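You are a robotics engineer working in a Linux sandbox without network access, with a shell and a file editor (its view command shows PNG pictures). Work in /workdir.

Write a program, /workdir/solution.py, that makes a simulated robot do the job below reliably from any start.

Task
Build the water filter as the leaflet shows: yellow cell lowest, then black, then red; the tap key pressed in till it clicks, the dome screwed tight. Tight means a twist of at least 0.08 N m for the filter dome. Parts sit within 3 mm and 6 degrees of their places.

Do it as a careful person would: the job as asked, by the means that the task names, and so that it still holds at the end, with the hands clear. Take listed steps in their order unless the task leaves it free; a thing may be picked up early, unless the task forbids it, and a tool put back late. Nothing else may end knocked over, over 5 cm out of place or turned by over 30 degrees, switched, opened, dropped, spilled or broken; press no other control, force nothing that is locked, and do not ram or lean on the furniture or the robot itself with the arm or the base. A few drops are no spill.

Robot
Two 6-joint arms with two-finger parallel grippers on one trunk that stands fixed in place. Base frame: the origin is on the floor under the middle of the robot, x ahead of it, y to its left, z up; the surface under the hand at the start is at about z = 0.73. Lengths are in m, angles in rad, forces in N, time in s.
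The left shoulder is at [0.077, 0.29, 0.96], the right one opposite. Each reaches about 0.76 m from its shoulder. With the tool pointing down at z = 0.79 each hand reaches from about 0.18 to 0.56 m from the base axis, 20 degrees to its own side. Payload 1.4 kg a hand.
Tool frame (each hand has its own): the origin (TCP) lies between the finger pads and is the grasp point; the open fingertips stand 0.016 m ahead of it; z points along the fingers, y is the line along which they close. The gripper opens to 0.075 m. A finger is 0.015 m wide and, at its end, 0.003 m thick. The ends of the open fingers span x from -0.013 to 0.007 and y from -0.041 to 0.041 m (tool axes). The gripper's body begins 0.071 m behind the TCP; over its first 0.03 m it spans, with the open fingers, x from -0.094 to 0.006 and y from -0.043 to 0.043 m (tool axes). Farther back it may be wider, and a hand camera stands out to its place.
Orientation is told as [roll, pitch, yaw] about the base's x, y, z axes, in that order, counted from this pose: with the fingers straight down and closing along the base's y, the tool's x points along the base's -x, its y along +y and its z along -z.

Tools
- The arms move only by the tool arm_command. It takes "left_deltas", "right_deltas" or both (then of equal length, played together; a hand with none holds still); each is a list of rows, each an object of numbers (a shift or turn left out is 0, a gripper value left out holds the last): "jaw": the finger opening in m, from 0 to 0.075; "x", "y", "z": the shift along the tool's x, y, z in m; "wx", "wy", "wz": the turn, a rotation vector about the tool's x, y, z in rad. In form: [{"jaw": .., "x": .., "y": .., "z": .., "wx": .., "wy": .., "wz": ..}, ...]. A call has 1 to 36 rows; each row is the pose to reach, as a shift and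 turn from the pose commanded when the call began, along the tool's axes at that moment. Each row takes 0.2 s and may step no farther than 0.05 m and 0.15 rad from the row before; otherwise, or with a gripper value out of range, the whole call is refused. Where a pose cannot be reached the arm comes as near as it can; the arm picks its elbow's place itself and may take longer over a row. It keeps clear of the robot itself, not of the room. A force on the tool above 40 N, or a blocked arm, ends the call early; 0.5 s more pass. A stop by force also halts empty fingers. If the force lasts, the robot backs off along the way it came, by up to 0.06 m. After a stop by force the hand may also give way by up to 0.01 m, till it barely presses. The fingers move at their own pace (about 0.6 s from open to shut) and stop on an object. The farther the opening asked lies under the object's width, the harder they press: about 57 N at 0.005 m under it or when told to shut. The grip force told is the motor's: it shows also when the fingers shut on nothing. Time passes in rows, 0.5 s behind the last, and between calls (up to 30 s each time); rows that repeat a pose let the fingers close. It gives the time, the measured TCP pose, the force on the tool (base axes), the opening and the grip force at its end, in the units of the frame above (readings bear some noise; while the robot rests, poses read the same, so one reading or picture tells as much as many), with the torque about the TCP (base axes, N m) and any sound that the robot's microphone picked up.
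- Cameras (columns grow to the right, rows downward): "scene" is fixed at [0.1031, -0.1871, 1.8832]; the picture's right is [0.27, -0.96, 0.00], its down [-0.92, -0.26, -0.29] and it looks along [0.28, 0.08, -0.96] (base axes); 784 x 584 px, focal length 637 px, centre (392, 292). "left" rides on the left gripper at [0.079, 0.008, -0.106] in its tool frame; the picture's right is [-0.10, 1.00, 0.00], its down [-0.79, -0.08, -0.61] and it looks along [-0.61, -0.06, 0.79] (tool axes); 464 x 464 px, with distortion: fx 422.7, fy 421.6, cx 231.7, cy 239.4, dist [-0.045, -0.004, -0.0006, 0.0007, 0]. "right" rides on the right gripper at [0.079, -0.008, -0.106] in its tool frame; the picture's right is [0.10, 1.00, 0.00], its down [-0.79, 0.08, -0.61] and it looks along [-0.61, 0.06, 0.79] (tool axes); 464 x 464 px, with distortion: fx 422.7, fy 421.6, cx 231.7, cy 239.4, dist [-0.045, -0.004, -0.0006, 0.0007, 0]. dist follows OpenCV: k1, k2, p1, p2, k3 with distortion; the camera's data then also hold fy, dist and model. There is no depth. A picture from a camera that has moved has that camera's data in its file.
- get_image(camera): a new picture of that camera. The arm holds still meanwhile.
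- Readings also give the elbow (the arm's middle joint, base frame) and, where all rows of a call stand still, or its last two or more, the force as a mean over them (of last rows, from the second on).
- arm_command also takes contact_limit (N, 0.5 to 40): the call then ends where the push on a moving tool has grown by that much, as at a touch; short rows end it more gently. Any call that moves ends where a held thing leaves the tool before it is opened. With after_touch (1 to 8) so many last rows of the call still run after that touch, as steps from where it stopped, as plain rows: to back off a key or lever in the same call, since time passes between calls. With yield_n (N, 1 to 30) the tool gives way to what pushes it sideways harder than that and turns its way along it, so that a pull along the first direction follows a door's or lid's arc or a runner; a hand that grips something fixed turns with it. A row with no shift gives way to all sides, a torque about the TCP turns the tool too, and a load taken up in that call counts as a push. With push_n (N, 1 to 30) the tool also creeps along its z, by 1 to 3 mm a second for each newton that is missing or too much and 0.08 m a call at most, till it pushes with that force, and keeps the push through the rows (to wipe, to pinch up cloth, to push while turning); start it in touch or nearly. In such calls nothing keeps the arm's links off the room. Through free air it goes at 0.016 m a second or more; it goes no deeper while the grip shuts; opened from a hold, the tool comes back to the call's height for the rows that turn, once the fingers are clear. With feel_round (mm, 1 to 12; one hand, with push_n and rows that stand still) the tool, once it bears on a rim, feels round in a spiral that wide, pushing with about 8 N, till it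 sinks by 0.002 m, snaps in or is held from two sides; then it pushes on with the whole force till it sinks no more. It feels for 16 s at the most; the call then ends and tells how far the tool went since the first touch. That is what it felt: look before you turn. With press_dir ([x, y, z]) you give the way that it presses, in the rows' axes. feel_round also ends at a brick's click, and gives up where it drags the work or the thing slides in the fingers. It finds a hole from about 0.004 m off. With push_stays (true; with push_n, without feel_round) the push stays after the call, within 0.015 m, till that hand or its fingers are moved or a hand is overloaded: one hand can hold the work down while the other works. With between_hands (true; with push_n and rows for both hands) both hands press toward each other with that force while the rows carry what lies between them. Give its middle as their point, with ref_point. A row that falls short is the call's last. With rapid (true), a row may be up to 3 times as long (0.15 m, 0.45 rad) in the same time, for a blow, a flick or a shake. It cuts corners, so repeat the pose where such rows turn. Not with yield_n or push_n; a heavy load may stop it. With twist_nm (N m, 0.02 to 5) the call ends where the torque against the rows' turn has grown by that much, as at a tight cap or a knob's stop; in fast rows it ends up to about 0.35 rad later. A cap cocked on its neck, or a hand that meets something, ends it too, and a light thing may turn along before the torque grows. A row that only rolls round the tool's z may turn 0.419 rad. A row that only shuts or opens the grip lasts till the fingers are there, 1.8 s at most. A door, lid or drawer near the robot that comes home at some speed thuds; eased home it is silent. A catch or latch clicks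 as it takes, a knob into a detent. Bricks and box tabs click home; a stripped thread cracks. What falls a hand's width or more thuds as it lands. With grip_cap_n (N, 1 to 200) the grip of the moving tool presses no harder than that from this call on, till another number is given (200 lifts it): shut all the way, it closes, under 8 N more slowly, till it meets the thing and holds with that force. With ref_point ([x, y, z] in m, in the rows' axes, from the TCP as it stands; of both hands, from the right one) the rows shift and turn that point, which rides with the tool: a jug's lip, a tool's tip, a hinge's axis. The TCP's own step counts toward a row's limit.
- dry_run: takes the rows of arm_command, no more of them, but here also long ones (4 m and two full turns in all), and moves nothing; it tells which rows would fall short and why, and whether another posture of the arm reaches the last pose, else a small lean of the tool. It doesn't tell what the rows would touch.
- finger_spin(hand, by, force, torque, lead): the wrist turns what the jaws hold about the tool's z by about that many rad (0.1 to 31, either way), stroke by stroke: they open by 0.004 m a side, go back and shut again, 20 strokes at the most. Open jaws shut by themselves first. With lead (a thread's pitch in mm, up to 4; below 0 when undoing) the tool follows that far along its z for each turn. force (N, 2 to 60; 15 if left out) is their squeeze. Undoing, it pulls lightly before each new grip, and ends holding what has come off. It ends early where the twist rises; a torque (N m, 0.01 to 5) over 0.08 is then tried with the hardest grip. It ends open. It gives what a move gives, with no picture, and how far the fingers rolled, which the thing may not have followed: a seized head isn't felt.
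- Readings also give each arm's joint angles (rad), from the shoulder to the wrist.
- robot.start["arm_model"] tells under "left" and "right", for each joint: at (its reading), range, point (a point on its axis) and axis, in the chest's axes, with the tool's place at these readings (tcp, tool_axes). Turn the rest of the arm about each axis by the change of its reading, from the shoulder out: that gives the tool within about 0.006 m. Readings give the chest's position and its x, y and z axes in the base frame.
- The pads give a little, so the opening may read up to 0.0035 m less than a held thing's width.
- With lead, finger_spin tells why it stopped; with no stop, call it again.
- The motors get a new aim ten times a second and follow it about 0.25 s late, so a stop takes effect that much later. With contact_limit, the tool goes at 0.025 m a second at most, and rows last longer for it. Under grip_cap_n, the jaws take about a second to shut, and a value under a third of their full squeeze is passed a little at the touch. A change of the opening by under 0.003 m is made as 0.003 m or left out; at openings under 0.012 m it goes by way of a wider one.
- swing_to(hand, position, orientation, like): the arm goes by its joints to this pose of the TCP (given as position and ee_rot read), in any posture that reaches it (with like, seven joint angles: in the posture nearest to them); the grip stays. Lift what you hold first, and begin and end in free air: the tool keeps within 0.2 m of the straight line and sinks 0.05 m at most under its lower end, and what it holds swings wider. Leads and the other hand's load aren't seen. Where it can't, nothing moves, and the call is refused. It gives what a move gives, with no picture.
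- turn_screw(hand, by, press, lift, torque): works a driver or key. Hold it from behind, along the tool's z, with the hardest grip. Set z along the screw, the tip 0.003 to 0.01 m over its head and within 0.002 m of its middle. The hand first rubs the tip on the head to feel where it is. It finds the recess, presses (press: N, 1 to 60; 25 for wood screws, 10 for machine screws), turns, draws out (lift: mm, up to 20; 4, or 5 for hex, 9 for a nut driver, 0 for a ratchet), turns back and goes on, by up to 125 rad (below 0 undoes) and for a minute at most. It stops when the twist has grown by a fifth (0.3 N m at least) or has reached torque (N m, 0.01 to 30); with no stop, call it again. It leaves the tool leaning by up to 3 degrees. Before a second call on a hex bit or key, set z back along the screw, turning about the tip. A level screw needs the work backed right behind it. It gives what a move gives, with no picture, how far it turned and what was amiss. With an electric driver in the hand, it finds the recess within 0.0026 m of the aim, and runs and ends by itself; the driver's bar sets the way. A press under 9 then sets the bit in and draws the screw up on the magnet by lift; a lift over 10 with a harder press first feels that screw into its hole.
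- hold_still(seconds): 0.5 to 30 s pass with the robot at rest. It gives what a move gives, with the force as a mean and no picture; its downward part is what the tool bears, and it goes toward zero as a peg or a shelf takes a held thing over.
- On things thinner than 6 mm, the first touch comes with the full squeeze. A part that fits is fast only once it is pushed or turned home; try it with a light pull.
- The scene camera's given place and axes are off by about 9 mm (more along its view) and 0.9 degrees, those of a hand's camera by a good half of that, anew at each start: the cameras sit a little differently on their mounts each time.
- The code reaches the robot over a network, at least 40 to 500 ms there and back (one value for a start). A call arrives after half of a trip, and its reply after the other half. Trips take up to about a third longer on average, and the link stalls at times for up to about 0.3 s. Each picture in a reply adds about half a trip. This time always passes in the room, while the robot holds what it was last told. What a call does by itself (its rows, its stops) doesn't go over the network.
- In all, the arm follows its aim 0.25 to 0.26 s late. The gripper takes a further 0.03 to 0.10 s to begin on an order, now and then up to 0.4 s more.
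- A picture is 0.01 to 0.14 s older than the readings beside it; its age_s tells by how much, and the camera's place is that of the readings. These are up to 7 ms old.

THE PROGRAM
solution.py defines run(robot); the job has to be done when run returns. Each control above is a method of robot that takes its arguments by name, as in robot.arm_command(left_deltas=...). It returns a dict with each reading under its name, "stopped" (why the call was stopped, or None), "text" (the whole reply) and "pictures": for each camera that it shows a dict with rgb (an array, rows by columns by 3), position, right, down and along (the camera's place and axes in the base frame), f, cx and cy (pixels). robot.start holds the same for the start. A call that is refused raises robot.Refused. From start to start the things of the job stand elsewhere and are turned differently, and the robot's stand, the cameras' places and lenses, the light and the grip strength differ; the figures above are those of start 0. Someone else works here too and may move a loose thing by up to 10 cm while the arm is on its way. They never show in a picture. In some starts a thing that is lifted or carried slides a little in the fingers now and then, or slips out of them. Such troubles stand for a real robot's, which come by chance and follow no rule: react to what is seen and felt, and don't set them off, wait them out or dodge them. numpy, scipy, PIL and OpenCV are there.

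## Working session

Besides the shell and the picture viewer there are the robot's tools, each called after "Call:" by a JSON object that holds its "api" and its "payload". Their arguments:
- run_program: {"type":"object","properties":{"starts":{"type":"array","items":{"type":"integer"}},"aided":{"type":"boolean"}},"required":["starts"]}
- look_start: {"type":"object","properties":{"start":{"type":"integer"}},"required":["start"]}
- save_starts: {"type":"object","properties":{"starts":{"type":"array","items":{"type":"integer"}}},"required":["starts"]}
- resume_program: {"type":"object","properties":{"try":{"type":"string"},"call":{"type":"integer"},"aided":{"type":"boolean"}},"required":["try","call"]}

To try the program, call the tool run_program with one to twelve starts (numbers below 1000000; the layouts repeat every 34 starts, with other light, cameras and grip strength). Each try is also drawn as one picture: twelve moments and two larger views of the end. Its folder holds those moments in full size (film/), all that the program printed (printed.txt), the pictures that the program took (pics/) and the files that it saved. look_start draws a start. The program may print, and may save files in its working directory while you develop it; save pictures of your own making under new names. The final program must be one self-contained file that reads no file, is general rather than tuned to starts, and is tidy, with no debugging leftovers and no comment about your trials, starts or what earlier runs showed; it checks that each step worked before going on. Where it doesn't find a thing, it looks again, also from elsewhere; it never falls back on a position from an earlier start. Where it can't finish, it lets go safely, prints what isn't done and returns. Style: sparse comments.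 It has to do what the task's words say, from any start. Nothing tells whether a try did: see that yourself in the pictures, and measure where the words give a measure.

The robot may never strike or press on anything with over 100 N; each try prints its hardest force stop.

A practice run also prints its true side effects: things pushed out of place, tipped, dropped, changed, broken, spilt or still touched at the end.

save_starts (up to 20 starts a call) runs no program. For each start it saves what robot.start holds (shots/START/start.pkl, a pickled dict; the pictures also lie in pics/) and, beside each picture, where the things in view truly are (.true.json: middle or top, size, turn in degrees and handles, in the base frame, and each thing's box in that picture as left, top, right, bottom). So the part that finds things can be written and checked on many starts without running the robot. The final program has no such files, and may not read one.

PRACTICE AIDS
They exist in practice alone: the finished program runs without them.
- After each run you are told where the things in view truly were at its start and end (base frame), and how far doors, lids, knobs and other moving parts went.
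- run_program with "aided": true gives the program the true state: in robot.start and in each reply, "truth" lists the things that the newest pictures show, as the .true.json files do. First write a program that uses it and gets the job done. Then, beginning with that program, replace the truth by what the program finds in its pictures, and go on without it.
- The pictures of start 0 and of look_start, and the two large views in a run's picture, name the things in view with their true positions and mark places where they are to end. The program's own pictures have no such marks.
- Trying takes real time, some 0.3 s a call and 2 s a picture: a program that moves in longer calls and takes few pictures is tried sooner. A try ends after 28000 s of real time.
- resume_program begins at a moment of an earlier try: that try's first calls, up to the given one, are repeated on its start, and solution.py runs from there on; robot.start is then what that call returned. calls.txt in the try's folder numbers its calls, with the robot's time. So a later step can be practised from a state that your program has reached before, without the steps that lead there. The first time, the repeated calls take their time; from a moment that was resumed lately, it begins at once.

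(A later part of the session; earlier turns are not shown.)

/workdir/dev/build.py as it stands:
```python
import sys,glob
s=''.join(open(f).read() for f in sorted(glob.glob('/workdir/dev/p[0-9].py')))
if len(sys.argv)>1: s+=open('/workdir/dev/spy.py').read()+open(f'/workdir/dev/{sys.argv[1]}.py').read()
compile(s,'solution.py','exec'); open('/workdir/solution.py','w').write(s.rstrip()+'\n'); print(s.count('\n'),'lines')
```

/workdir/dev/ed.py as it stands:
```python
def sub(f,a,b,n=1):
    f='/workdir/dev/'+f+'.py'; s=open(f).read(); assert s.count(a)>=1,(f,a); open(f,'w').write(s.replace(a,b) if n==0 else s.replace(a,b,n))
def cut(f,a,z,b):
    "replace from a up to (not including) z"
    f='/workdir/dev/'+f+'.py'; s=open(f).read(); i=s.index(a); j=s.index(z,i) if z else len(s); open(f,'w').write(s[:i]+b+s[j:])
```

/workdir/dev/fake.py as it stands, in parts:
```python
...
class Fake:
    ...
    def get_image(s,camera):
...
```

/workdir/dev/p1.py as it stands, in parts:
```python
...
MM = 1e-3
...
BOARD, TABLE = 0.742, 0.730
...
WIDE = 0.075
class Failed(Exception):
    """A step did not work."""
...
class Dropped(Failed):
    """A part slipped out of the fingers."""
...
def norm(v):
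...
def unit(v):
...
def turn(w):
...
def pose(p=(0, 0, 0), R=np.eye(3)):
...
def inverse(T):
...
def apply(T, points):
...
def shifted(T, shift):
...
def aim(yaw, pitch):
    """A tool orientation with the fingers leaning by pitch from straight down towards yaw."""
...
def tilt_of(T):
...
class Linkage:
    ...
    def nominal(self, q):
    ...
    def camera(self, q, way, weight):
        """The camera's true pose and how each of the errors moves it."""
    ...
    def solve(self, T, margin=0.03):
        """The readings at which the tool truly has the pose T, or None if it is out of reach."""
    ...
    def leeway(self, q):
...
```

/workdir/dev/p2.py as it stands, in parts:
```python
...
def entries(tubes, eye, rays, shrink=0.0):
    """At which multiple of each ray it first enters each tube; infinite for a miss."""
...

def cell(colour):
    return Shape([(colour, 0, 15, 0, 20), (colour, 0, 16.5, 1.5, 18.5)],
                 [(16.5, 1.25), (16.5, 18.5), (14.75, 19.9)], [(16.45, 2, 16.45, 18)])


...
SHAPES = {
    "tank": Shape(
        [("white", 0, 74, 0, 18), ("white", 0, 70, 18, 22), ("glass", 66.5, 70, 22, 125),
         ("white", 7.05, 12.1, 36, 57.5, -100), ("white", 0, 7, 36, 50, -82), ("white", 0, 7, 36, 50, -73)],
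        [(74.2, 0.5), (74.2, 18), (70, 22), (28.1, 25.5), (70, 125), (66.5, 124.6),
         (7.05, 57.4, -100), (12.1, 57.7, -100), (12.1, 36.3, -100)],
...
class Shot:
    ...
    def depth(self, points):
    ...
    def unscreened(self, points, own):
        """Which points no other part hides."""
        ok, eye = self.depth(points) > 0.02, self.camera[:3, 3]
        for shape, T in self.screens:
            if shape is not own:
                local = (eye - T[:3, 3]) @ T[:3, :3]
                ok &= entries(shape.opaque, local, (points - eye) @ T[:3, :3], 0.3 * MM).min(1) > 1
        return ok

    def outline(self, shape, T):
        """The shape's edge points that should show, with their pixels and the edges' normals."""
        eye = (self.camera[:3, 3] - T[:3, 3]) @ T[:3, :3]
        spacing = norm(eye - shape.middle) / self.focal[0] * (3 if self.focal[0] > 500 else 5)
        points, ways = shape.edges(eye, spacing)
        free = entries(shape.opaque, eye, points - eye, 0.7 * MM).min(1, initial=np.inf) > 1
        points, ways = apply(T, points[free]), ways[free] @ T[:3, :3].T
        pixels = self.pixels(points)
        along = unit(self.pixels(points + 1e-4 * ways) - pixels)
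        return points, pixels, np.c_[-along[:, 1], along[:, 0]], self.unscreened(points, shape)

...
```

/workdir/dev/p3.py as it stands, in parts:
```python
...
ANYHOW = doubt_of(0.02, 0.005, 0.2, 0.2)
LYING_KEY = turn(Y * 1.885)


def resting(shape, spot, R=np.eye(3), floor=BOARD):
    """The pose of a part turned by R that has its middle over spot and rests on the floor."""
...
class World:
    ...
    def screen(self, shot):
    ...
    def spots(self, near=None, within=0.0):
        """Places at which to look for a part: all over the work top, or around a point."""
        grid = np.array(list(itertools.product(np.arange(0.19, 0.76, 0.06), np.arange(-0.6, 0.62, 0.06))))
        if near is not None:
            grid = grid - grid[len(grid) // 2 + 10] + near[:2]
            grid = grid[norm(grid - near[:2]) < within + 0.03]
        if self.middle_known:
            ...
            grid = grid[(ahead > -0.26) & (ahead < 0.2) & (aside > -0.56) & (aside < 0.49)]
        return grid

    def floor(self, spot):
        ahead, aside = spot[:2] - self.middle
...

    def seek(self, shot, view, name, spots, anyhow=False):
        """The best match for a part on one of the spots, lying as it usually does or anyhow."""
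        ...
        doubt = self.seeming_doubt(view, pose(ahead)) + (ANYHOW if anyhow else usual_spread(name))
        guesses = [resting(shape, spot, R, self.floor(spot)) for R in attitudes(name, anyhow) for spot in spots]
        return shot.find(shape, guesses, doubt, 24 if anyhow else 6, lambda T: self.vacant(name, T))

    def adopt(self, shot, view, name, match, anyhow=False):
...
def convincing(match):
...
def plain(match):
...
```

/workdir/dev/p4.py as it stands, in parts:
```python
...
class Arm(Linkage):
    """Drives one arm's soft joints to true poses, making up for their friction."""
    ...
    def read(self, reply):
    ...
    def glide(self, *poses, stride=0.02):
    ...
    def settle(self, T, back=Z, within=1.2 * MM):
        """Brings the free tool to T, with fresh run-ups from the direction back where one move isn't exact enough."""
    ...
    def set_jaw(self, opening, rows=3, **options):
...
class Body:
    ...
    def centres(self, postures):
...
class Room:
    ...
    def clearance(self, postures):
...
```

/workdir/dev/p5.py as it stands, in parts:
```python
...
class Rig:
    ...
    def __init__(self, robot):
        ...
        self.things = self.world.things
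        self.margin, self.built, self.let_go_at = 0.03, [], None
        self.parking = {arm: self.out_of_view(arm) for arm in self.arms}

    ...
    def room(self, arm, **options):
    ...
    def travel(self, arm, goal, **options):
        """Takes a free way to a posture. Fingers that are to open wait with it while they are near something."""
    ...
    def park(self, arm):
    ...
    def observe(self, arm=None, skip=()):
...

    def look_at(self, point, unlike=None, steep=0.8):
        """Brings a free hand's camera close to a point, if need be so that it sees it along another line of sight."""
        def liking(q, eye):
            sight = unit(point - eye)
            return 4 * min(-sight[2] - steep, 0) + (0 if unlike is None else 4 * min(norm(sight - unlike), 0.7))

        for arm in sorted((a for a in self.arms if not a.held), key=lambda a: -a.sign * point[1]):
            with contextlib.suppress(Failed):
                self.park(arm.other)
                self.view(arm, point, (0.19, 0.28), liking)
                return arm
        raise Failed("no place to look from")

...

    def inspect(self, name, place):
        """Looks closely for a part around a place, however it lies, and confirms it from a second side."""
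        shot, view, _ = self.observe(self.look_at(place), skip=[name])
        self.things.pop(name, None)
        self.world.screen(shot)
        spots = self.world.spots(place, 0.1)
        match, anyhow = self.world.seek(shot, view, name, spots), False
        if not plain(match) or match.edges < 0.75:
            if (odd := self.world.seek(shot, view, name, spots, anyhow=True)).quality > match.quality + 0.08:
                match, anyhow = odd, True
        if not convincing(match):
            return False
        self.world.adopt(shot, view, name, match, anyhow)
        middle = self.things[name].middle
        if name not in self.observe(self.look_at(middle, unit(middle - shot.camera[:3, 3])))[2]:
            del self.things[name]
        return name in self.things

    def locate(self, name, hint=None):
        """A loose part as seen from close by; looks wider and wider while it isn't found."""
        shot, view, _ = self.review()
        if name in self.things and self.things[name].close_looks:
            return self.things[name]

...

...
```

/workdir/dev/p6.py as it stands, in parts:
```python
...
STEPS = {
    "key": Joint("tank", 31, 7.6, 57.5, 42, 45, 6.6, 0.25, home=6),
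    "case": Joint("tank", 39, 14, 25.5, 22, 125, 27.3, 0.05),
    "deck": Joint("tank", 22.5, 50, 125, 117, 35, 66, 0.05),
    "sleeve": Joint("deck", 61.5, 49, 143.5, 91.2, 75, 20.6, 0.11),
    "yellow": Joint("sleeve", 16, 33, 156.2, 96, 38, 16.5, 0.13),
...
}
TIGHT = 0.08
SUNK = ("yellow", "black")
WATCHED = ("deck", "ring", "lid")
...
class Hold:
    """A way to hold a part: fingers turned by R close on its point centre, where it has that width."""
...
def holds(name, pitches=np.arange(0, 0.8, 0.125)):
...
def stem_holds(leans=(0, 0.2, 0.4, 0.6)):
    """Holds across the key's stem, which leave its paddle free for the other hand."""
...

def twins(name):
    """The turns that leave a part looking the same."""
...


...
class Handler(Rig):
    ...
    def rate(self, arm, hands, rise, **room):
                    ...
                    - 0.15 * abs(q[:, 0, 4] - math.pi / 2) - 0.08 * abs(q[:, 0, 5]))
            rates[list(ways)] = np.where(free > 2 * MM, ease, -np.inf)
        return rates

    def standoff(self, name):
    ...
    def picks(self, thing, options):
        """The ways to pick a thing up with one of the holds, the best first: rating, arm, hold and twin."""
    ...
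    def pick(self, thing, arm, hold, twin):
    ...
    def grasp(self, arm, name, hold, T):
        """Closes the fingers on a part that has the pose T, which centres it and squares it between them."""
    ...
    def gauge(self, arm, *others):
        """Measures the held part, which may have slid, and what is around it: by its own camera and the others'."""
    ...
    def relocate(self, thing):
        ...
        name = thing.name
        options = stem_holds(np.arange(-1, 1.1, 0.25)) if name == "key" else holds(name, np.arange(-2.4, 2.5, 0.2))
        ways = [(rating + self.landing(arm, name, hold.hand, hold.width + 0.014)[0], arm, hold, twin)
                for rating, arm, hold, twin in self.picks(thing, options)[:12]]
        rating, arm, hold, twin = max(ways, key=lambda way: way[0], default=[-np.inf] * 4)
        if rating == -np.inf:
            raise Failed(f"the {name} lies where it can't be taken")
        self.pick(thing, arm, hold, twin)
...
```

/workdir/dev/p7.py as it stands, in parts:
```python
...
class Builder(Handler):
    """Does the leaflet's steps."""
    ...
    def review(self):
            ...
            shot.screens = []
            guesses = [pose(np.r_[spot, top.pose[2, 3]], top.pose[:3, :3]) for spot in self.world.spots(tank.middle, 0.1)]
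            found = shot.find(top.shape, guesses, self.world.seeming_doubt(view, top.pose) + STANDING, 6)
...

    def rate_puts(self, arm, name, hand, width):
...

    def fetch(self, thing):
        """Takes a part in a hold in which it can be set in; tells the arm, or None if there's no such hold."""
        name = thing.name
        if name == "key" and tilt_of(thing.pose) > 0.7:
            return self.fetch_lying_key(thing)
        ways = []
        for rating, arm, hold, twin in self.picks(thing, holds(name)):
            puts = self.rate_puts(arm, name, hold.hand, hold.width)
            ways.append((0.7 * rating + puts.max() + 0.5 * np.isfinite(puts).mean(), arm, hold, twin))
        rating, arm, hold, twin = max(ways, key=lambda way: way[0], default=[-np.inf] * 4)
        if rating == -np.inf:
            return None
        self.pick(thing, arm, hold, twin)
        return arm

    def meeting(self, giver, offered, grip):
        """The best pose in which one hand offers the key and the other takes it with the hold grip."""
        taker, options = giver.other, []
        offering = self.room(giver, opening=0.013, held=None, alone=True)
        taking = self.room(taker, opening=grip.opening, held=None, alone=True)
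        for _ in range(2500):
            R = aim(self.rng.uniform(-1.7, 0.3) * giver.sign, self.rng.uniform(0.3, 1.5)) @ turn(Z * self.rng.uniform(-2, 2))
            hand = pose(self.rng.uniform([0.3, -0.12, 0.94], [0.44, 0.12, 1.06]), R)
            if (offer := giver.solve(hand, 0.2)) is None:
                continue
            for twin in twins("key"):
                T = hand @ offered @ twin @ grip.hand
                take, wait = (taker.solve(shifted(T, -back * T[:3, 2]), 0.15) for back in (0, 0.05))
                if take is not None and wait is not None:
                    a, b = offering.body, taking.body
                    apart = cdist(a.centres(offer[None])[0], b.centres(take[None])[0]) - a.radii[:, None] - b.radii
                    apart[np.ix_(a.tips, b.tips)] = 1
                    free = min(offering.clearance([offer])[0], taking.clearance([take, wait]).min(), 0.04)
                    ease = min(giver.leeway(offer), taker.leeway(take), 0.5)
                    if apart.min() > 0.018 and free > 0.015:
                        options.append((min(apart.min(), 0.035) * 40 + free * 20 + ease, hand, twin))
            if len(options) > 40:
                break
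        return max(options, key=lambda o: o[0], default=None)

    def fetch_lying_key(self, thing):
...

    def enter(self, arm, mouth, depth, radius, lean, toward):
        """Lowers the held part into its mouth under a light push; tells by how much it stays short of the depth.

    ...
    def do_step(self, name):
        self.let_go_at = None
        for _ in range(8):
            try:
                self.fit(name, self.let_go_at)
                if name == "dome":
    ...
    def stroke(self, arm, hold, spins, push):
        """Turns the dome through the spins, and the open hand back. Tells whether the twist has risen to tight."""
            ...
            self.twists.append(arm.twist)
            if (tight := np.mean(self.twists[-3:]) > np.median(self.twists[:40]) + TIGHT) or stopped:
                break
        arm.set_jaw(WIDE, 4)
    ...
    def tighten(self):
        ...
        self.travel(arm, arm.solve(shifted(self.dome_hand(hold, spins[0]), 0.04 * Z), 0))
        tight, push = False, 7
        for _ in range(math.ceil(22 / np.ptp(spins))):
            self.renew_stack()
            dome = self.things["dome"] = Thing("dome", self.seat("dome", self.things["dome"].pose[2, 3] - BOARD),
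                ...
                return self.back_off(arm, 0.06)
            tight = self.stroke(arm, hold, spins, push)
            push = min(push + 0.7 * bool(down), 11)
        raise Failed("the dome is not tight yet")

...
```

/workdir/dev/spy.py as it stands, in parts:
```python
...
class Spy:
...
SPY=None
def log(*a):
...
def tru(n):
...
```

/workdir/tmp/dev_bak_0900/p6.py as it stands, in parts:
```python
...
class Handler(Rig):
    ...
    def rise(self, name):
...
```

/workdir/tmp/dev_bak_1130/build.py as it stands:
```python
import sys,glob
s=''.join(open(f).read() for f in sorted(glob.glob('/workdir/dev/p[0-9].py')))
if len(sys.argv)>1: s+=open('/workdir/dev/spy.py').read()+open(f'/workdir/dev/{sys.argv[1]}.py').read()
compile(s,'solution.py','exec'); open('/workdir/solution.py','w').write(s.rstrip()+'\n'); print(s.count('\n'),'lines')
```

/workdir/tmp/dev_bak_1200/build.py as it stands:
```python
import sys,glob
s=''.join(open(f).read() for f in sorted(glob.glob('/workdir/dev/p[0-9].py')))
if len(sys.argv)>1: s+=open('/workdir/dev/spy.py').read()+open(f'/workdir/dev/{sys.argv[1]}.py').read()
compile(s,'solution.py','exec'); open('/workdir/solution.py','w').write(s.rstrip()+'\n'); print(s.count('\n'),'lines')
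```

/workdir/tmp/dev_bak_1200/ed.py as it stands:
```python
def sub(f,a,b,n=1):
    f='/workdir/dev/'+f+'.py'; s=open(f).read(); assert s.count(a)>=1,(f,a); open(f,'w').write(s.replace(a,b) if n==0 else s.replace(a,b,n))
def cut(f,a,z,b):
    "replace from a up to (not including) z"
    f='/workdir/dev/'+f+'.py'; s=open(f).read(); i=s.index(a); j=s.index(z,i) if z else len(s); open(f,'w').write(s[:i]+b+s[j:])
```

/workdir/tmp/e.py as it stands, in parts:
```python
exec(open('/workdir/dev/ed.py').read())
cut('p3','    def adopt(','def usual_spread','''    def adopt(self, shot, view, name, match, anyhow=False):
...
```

```bash
cd /workdir && cat > tmp/e1.py <<'EOF'
exec(open('/workdir/dev/ed.py').read())
# --- line of sight
sub('p2','''def cell(colour):''','''def unhidden(points, eye, screens):
    """Which points show from eye past the screens, which are pairs of a shape and its pose."""
    ok = np.ones(len(points), bool)
    for shape, T in screens:
        ok &= entries(shape.opaque, (eye - T[:3, 3]) @ T[:3, :3], (points - eye) @ T[:3, :3], 0.3 * MM).min(1) > 1
    return ok


def cell(colour):''')
cut('p2','''        ok, eye = self.depth(points) > 0.02, self.camera[:3, 3]''','''    def outline(''','''        return (self.depth(points) > 0.02) & unhidden(points, self.camera[:3, 3], [s for s in self.screens if s[0] is not own])

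''')
cut('p5','''    def look_at(''','''        for arm in sorted((a for a in self.arms if not a.held)''','''    def look_at(self, point, unlike=None, steep=0.8):
        """Brings a free hand's camera close to a point, if need be so that it sees it along another line of sight."""
        screens = [(t.shape, t.pose) for t in self.things.values() if norm(t.middle - point) > 0.01]
        around = point + 0.018 * np.array([X, -X, Y, -Y]) + 0.005 * Z

        def liking(q, eye):
            sight = unit(point - eye)
            return (4 * min(-sight[2] - steep, 0) + 5 * unhidden(around, eye, screens).mean()
                    + (0 if unlike is None else 4 * min(norm(sight - unlike), 0.7)))

''')
cut('p5','''    def inspect(''','''    def locate(''','''    def inspect(self, name, place):
        """Looks closely for a part around a place, however it lies, and confirms it from a second side."""
        shot, view, _ = self.observe(self.look_at(place), skip=[name])
        self.things.pop(name, None)
        self.world.screen(shot)
        spots = self.world.spots(place, 0.1)
        match, anyhow = self.world.seek(shot, view, name, spots), False
        if not plain(match) or match.edges < 0.75:
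            odd = self.world.seek(shot, view, name, spots + self.world.ledges(name, place), anyhow=True)
            if odd.quality > match.quality + 0.08:
                match, anyhow = odd, True
        if not convincing(match):
            return False
        self.world.adopt(shot, view, name, match, anyhow)
        middle = self.things[name].middle
        for _ in range(2):
            shot, _, matches = self.observe(self.look_at(middle, unit(middle - shot.camera[:3, 3])))
            if name in matches:
                return True
        del self.things[name]
        return False

''')
# --- ledges
cut('p3','''        return grid

    def floor(''','''    def seek(''','''        return [np.r_[spot, self.floor(spot)] for spot in grid]

    def floor(self, spot):
        ahead, aside = spot[:2] - self.middle
        return TABLE if self.middle_known and (ahead < -0.21 or abs(aside) > 0.44) else BOARD

    def ledges(self, name, near):
        """Places on and in the wide parts around a point onto which a part may have fallen."""
        return [apply(thing.pose, 0.035 * way + Z * LEDGES[thing.name][name in LEDGES] * MM)
                for thing in self.things.values() for way in (X, Y, -X, -Y)
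                if thing.name in LEDGES and norm((thing.middle - near)[:2]) < 0.18]

    def vacant(self, name, T, piled):
        """Whether a part can have the pose T beside the others or, if piled, on top of them."""
        shape = SHAPES[name]
        middle = apply(T, shape.middle)
        return all(norm((middle - other.middle)[:2]) > (0.01 if piled else shape.girth + other.shape.girth - 0.008)
                   for other in self.things.values() if other.name != name)

''')
sub('p3','''resting(shape, spot, R, self.floor(spot)) for R''','''resting(shape, spot, R, spot[2]) for R''')
sub('p3','''lambda T: self.vacant(name, T))''','''lambda T: self.vacant(name, T, anyhow))''')
sub('p3','''LYING_KEY = turn(Y * 1.885)
''','''LYING_KEY = turn(Y * 1.885)
LEDGES = {"tank": (22, 120), "deck": (12.8, 15), "ring": (0, 80), "lid": (13, 13)}  # for a small part, for a wide one
''')
sub('p7','''pose(np.r_[spot, top.pose[2, 3]], top.pose[:3, :3])''','''pose(np.r_[spot[:2], top.pose[2, 3]], top.pose[:3, :3])''')
# --- vary retries
sub('p5','''self.margin, self.built, self.let_go_at = 0.03, [], None''','''self.margin, self.whim, self.built, self.let_go_at = 0.03, 0, [], None''')
sub('p6','''np.where(free > 2 * MM, ease, -np.inf)''','''np.where(free > 2 * MM, ease + self.rng.normal(0, self.whim, len(ease)), -np.inf)''')
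sub('p7','''        self.let_go_at = None
        for _ in range(8):
            try:
''','''        """Fits a part; with each new attempt, holds and postures are chosen with more variety."""
        self.let_go_at = None
        for self.whim in np.linspace(0, 0.3, 8):
            try:
''')
# --- hand-over for any toppled part
sub('p6','''def twins(name):''','''def odd_holds(name):
    """Holds from all sides for a part that has toppled; where it can, they leave its proper hold free."""
    if name == "key":
        return stem_holds(np.arange(-1, 1.1, 0.25))
    pitches = np.arange(-15, 17) * math.pi / 16
    if name not in SPARE_GRIPS:
        return holds(name, pitches)
    height, width = np.array(SPARE_GRIPS[name]) * MM
    return [Hold(Z * height, aim(0, pitch), width, 0) for pitch in pitches]


def twins(name):''')
sub('p6','''TIGHT = 0.08
''','''SPARE_GRIPS = {"case": (10, 54.6), "sleeve": (25, 41.2), "dome": (28, 57)}  # height and width
TIGHT = 0.08
''')
sub('p6','''        options = stem_holds(np.arange(-1, 1.1, 0.25)) if name == "key" else holds(name, np.arange(-2.4, 2.5, 0.2))
''','')
sub('p6','''self.picks(thing, options)[:12]]
        rating, arm, hold, twin = max(ways, key=lambda way: way[0], default=[-np.inf] * 4)
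        if rating == -np.inf:
            raise Failed(f"the {name} lies''','''self.picks(thing, odd_holds(name))[:12]]
        rating, arm, hold, twin = max(ways, key=lambda way: way[0], default=[-np.inf] * 4)
        if rating == -np.inf:
            raise Failed(f"the {name} lies''')
cut('p7','''    def fetch(self, thing):''','''    def enter(''','''    def fetch(self, thing):
        """Takes a part in a hold in which it can be set in; tells the arm, or None if there's no such hold."""
        name = thing.name
        if tilt_of(thing.pose) > 0.7 and (name == "key" or name in SPARE_GRIPS):
            return self.fetch_lying(thing)
        ways = []
        for rating, arm, hold, twin in self.picks(thing, holds(name)):
            puts = self.rate_puts(arm, name, hold.hand, hold.width)
            ways.append((0.7 * rating + puts.max() + 0.5 * np.isfinite(puts).mean(), arm, hold, twin))
        rating, arm, hold, twin = max(ways, key=lambda way: way[0], default=[-np.inf] * 4)
        if rating == -np.inf:
            return None
        self.pick(thing, arm, hold, twin)
        return arm

    def meeting(self, giver, name, offered, width, grip):
        """The best pose in which one hand offers a part, held at that width, and the other takes it with the hold grip."""
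        taker, options, turns = giver.other, [], twins(name)
        offering = self.room(giver, opening=width, held=None, alone=True)
        taking = self.room(taker, opening=grip.opening, held=None, alone=True)
        for _ in range(2500):
            R = aim(self.rng.uniform(-1.7, 0.3) * giver.sign, self.rng.uniform(0.3, 1.5)) @ turn(Z * self.rng.uniform(-2, 2))
            hand = pose(self.rng.uniform([0.3, -0.16, 0.94], [0.44, 0.16, 1.06]), R)
            if (offer := giver.solve(hand, 0.2)) is None:
                continue
            for twin in self.rng.permutation(turns)[:6]:
                T = hand @ offered @ twin @ grip.hand
                take, wait = (taker.solve(shifted(T, -back * T[:3, 2]), 0.15) for back in (0, 0.05))
                if take is not None and wait is not None:
                    a, b = offering.body, taking.body
                    apart = cdist(a.centres(offer[None])[0], b.centres(take[None])[0]) - a.radii[:, None] - b.radii
                    apart[np.ix_(a.tips, b.tips)] += 1 if name == "key" else 0.012
                    free = min(offering.clearance([offer])[0], taking.clearance([take, wait]).min(), 0.04)
                    ease = min(giver.leeway(offer), taker.leeway(take), 0.5)
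                    beside_tank = min(norm((hand - self.things["tank"].pose)[:2, 3]), 0.12)
                    if apart.min() > 0.018 and free > 0.015:
                        options.append((min(apart.min(), 0.035) * 40 + free * 20 + ease + beside_tank * 6, hand, twin))
            if len(options) > 60:
                break
        return max(options, key=lambda o: o[0], default=None)

    def fetch_lying(self, thing):
        """Picks up a part that lies on its side or head, and hands it over into its proper hold."""
        name, grips = thing.name, {}
        for arm in self.arms:
            rated = [(self.rate_puts(arm, name, hold.hand, hold.width).max() - hold.awkward, hold)
                     for hold in holds(name, (0, 0.15, 0.3, 0.45))]
            grips[arm] = max(rated, key=lambda o: o[0])
        for _, giver, hold, twin in self.picks(thing, stem_holds() if name == "key" else odd_holds(name))[:10]:
            rating, grip = grips[giver.other]
            if rating > -np.inf and self.meeting(giver, name, inverse(hold.hand), hold.width, grip):
                self.pick(thing, giver, hold, twin)
                self.hand_over(giver, grip)
                return giver.other
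        return None

    def hand_over(self, giver, grip):
        taker, name = giver.other, giver.held.name
        self.gauge(giver)
        if not (meeting := self.meeting(giver, name, giver.held.pose, giver.grip, grip)):
            raise Failed("the hands can't meet")
        _, hand, twin = meeting
        self.travel(giver, giver.solve(hand, 0))

        def before(distance):
            return giver.pose @ giver.held.pose @ twin @ grip.hand @ pose(-Z * distance)

        taker.jaw = min(grip.opening + 0.004, WIDE)
        self.travel(taker, taker.solve(before(0.015 + self.standoff(name) * 0.8), 0))
        self.gauge(giver, taker)
        taker.glide(before(0.022))
        self.gauge(giver, taker)
        taker.settle(before(0), -before(0)[:3, 2])
        self.grasp(taker, name, grip, giver.pose @ giver.held.pose @ twin)
        giver.held = None
        giver.set_jaw(giver.grip + 0.021, 4)
        giver.glide(giver.pose @ pose(-Z * 0.05))
        giver.set_jaw(WIDE)
        self.gauge(taker, giver)
        self.park(giver)

''')
# --- tighten
sub('p7','''            if (tight := np.mean(self.twists[-3:]) > np.median(self.twists[:40]) + TIGHT) or stopped:
''','''            rise = np.array(self.twists[-2:]) - np.median(self.twists[:40])
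            if (tight := rise.min() > TIGHT or rise[-1] > 3 * TIGHT) or stopped:
''')
sub('p7','''        tight, push = False, 7
        for _ in range(math.ceil(22 / np.ptp(spins))):
''','''        tight = False
        for turned in np.arange(0, 24, np.ptp(spins)):
''')
sub('p7','''            tight = self.stroke(arm, hold, spins, push)
            push = min(push + 0.7 * bool(down), 11)
''','''            tight = self.stroke(arm, hold, spins, np.interp(turned, [8, 11, 15, 19], [7, 8.5, 8.5, 11]))
''')
EOF
python tmp/e1.py && grep -n "spots(" dev/p*.py && python dev/build.py x7 && sed -n 120,227p dev/p1.py && cat dev/drops.py | head -30
```

```text
dev/p3.py:193:    def spots(self, near=None, within=0.0):
dev/p3.py:240:        matches = {name: self.seek(shot, view, name, self.spots()) for name in SHAPES if name not in self.things}
dev/p3.py:242:            if plain(matches[name]) and plain(match := self.seek(shot, view, name, self.spots())):
dev/p5.py:165:        spots = self.world.spots(place, 0.1)
dev/p5.py:191:            if convincing(match := self.world.seek(shot, view, name, self.world.spots(), anyhow=True)):
dev/p6.py:197:    def free_spots(self, name, arm):
dev/p6.py:214:        for rank, spot in enumerate(self.free_spots(name, arm)):
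dev/p7.py:37:            guesses = [pose(np.r_[spot[:2], top.pose[2, 3]], top.pose[:3, :3]) for spot in self.world.spots(tank.middle, 0.1)]
2066 lines


# ---------------------------------------------------------------- the arm as it truly is

class Linkage:
    """One arm's kinematics, with the errors between its readings and its true pose."""

    NEUTRAL = np.array([0, 0, math.pi / 2, math.pi / 2, math.pi / 2, 0])
    LOW = np.array([-2.58, -1.53, 0.33, -1.53, 0.04, -2.05])
    HIGH = np.array([3.0, 2.05, 3.05, 1.53, 3.1, 2.05])
    FLEX = np.array([0, 0.8, 0.1, 8.9, 19.8, 0]) * 1e-3
    LASH = np.array([-2.3, -0.3, 0, -0.1, -0.9, -0.5]) * 1e-3
    # joint offsets, shift and tilt of the shoulder, shift and turn of the camera, extra flex
    USUAL = np.r_[-4, -2, 0, -10, -15, 0, 0, 0, 0, 0, -12, 0, np.zeros(12)] * 1e-3
    SPREAD = np.r_[7, 13, 10, 38, 24, 30, 8, 4, 4, 4, 8, 3, 4.5, 4.5, 4.5, 8, 8, 8,
                   0.01, 0.3, 0.3, 2, 4, 0.01] * 1e-3

    def __init__(self, side):
        self.side = side
        s = self.sign = 1 if side == "left" else -1
        self.axes = np.array([-s * Z, Y, Y, Y, s * X, s * Z])
        self.pivots = np.array([[0.06, 0, 0.919], [0.08, 0, 0.96], [0.08, 0, 1.224], [0.325, 0, 1.284],
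                                [0.3645, 0, 1.21], [0.325, 0, 1.1746]]) + 0.3 * s * Y
        self.rest = pose([0.281, 0.3 * s, 1.0437], FINGERS_DOWN)
        self.twists = np.zeros((6, 4, 4))
        for twist, axis, pivot in zip(self.twists, self.axes, self.pivots):
            twist[:3, :3], twist[:3, 3] = skew(axis), -np.cross(axis, pivot)
        self.camera_rest = pose([0.0792, 0.0077 * s, -0.1073],
                                turn(Z * s * 0.0977) @ turn(-Y * 0.659) @ turn(Z * math.pi / 2))
        self.errors = self.USUAL.copy()

    def links(self, q):
        angle = (q - self.NEUTRAL)[..., None, None]
        T = np.eye(4) + np.sin(angle) * self.twists + (1 - np.cos(angle)) * (self.twists @ self.twists)
        for i in range(1, 6):
            T[..., i, :, :] = T[..., i - 1, :, :] @ T[..., i, :, :]
        return T

    def joint_lines(self, links):
        R = links[..., :3, :3]
        return (R @ self.pivots[..., None])[..., 0] + links[..., :3, 3], (R @ self.axes[..., None])[..., 0]

    def nominal(self, q):
        return self.links(q)[..., 5, :, :] @ self.rest

    def weight(self, q):
        """The torques that the links' weight puts on the joints."""
        links = self.links(q)
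        P, A = self.joint_lines(links)
        hand = apply(links[5] @ self.rest, np.array([[-0.044, 0, -0.1562], [-0.039, 0, -0.0912]]))
        centres = np.vstack([(P[1] + P[2]) / 2, (P[2] + P[3]) / 2, P[4], hand])
        borne = np.triu(np.ones((6, 6)))[:, 1:] * [1.3, 0.9, 0.45, 0.4, 0.6] * 9.81
        moment = borne @ centres - borne.sum(1)[:, None] * P
        return A[:, 1] * moment[:, 0] - A[:, 0] * moment[:, 1]

    def slip(self, weight, way):
        return self.errors[:6] + (self.FLEX + self.errors[18:]) * weight + self.LASH * way

    def shoulder(self):
        R = turn(self.errors[9:12])
        return pose(self.errors[6:9] + self.pivots[0] - R @ self.pivots[0], R)

    def mount(self):
        return nudged(self.camera_rest, self.errors[12:18])

    def tool(self, q, way=0):
        return self.shoulder() @ self.nominal(q + self.slip(self.weight(q), way))

    def camera(self, q, way, weight):
        """The camera's true pose and how each of the errors moves it."""
        links = self.shoulder() @ self.links(q + self.slip(weight, way))
        P, A = self.joint_lines(links)
        tool = links[5] @ self.rest
        T = tool @ self.mount()
        joints = np.vstack([np.cross(A, T[:3, 3] - P).T, A.T])
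        return T, np.hstack([joints, lever(T[:3, 3] - P[0]), both(tool[:3, :3]), joints * weight])

    def solve_nominal(self, T):
        x, z = T[:3, 0], T[:3, 2]
        wrist = T[:3, 3] - 0.1663 * z - 0.044 * x - [0.06, 0.3 * self.sign, 0.96]
        azimuth = math.atan2(wrist[1], wrist[0])
        c, s = math.cos(azimuth), math.sin(azimuth)
        lean = math.atan2(c * z[0] + s * z[1], -z[2])
        out = math.hypot(wrist[0], wrist[1]) - 0.02 - 0.074 * math.sin(lean)
        up = wrist[2] + 0.074 * math.cos(lean)
        upper, fore = 0.264, math.hypot(0.245, 0.06)
        bend = (out * out + up * up - upper * upper - fore * fore) / (2 * upper * fore)
        if abs(bend) >= 1:
            return None
        bend = math.acos(bend)
        q2 = math.atan2(out, up) - math.atan2(fore * math.sin(bend), upper + fore * math.cos(bend))
        q3 = bend + math.atan2(0.06, 0.245)
        q5 = math.pi / 2 + self.sign * math.asin(np.clip(c * z[1] - s * z[0], -1, 1))
        ahead = np.array([c * math.cos(lean), s * math.cos(lean), math.sin(lean)])
        q6 = math.atan2(-ahead @ T[:3, 1], -ahead @ x) * self.sign
        return np.array([-self.sign * azimuth, q2, q3, math.pi - lean - q2 - q3, q5, q6])

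    def solve(self, T, margin=0.03):
        """The readings at which the tool truly has the pose T, or None if it is out of reach."""
        q = self.solve_nominal(inverse(self.shoulder()) @ T)
        if q is None:
            return None
        q = q - self.slip(self.weight(q - self.errors[:6]), 0)
        return q if self.leeway(q) > margin else None

    def leeway(self, q):
        return min((q - self.LOW).min(), (self.HIGH - q).min())

import sys,glob,pickle,numpy as np
SHORT={'filter tank':'tank','tap key':'key','mineral stone case':'case','filter deck':'deck','cartridge sleeve':'sleeve','sand cell':'yellow','charcoal cell':'black','resin cell':'red','filter dome':'dome','tank ring':'ring','tank lid':'lid'}
for no in sys.argv[1:]:
  for d in sorted(glob.glob(f'/workdir/runs/{no}_start*')):
    if 'left the tool' not in open(d+'/dev.txt').read(): continue
    s,L=pickle.load(open(d+'/log.pkl','rb'))
    for i,l in enumerate(L):
        if 'left the tool' in str(l.get('stopped')):
            h='left' if 'left_deltas' in l['args'] else 'right'; j=max(k for k in range(i) if L[k]['call']=='arm_command' and h+'_deltas' in L[k]['args'] and L[k]['args'][h+'_deltas'][0]['jaw']==0 and [m for m in L[:k] if m['call']=='arm_command' and h+'_deltas' in m['args']][-1]['args'][h+'_deltas'][0]['jaw']>0)
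            tr=lambda k:[(t['centre'],t['tilt']) for t in L[k].get('truth',[]) if SHORT.get(t['name'])==l['tag']]
            after=next((tr(k) for k in range(i+3,len(L)) if tr(k)),None)
            print(d[-12:],l['tag'],'dt %.1f'%(l['t']-L[j]['t']),'hand moved',((np.array(l[h+'_position'])-L[j][h+'_position'])*1e3).round(),'from',tr(j),'to',after)
```

```bash
cd /workdir && python - <<'EOF'
exec(open('/workdir/dev/ed.py').read())
sub('p7','for back in (0, 0.05))','for back in (0, self.standoff(name)))')
sub('p7','before(0.015 + self.standoff(name) * 0.8)','before(self.standoff(name) + 5 * MM)')
EOF
python dev/drops.py 011 012 013 014 015 2>&1 | cut -c1-200
cat > dev/x8.py <<'EOF'

# ======== stress: each part is let fall once on its way
import os
RNG=np.random.default_rng()
PLAN={}
_sg=Spy.__getattr__
def _sg2(s,n):
    f=_sg(s,n)
    def g(**k):
        if n=='arm_command' and s.__dict__.get('open_from'):
            i,w=s.open_from; s.open_from=None
            for side in('left','right'):
                for r in k.get(side+'_deltas',[])[i:]: r['jaw']=w
        return f(**k)
    return g
Spy.__getattr__=_sg2
_fo2=Arm.follow
def _follow2(self,postures,push=np.zeros(6),**k):
    if self.held and self.held.name in PLAN and not np.any(push):
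        n=self.held.name
        cum=np.cumsum(norm(np.diff(self.nominal(np.array([self.q,*postures]))[:,:3,3],axis=0)))
        if cum[-1]>PLAN[n]:
            d=PLAN.pop(n); i=int((cum>d).argmax()); SPY.open_from=(i,min(self.grip+.012,WIDE)); self.held=None
            _fo2(self,(list(postures)+[postures[-1]]*2)[:i+3]); self.set_jaw(0,4); SPY.get_image(camera='scene')
            log('  FORCED DROP',n,'hand z %.0f'%((self.pose[2,3]-BOARD)*1e3),'lies',tru(n))
            raise Dropped(n,self.pose[:3,3])
        PLAN[n]-=cum[-1]
    return _fo2(self,postures,push,**k)
Arm.follow=_follow2
_ds=Builder.do_step
def _ds2(s,n):
    PLAN.clear()
    if n in STRESS: PLAN[n]=RNG.uniform(.03,.24)
    t=SPY.t
    try: _ds(s,n)
    except Failed as e:
        log('  STEP FAILED',n,tru(n))
        if n in('deck','sleeve','ring'): raise
Builder.do_step=_ds2
STRESS=list(STEPS)
EOF
python dev/build.py x8
```

```text
s/012_start9 deck dt 2.9 hand moved [ 8. -3. 35.] from [([0.361, 0.217, 0.756], 0)] to [([0.357, 0.216, 0.755], 0)]
s/013_start4 deck dt 1.3 hand moved [-1. -1. 30.] from [([0.403, 0.282, 0.756], 0)] to [([0.399, 0.282, 0.755], 0)]
s/013_start9 black dt 3.7 hand moved [-48.  42. 165.] from [([0.582, -0.132, 0.752], 0)] to [([0.555, -0.104, 0.752], 0)]
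/014_start15 deck dt 1.3 hand moved [-1. -0. 29.] from [([0.336, 0.227, 0.756], 0)] to [([0.328, 0.228, 0.755], 0)]
s/014_start5 dome dt 3.9 hand moved [-26. 130. 144.] from [([0.589, -0.288, 0.772], 0)] to [([0.595, -0.243, 0.771], 0)]
/015_start10 case dt 4.7 hand moved [  92. -112.  103.] from [([0.377, 0.371, 0.765], 0)] to [([0.445, 0.292, 0.765], 0)]
s/015_start2 black dt 4.7 hand moved [-43.  93. 171.] from [([0.519, -0.165, 0.752], 0)] to [([0.527, -0.094, 0.752], 0)]
s/015_start9 deck dt 4.1 hand moved [ 93. -34. 109.] from [([0.355, 0.222, 0.756], 0)] to [([0.399, 0.204, 0.755], 0)]
2105 lines
```

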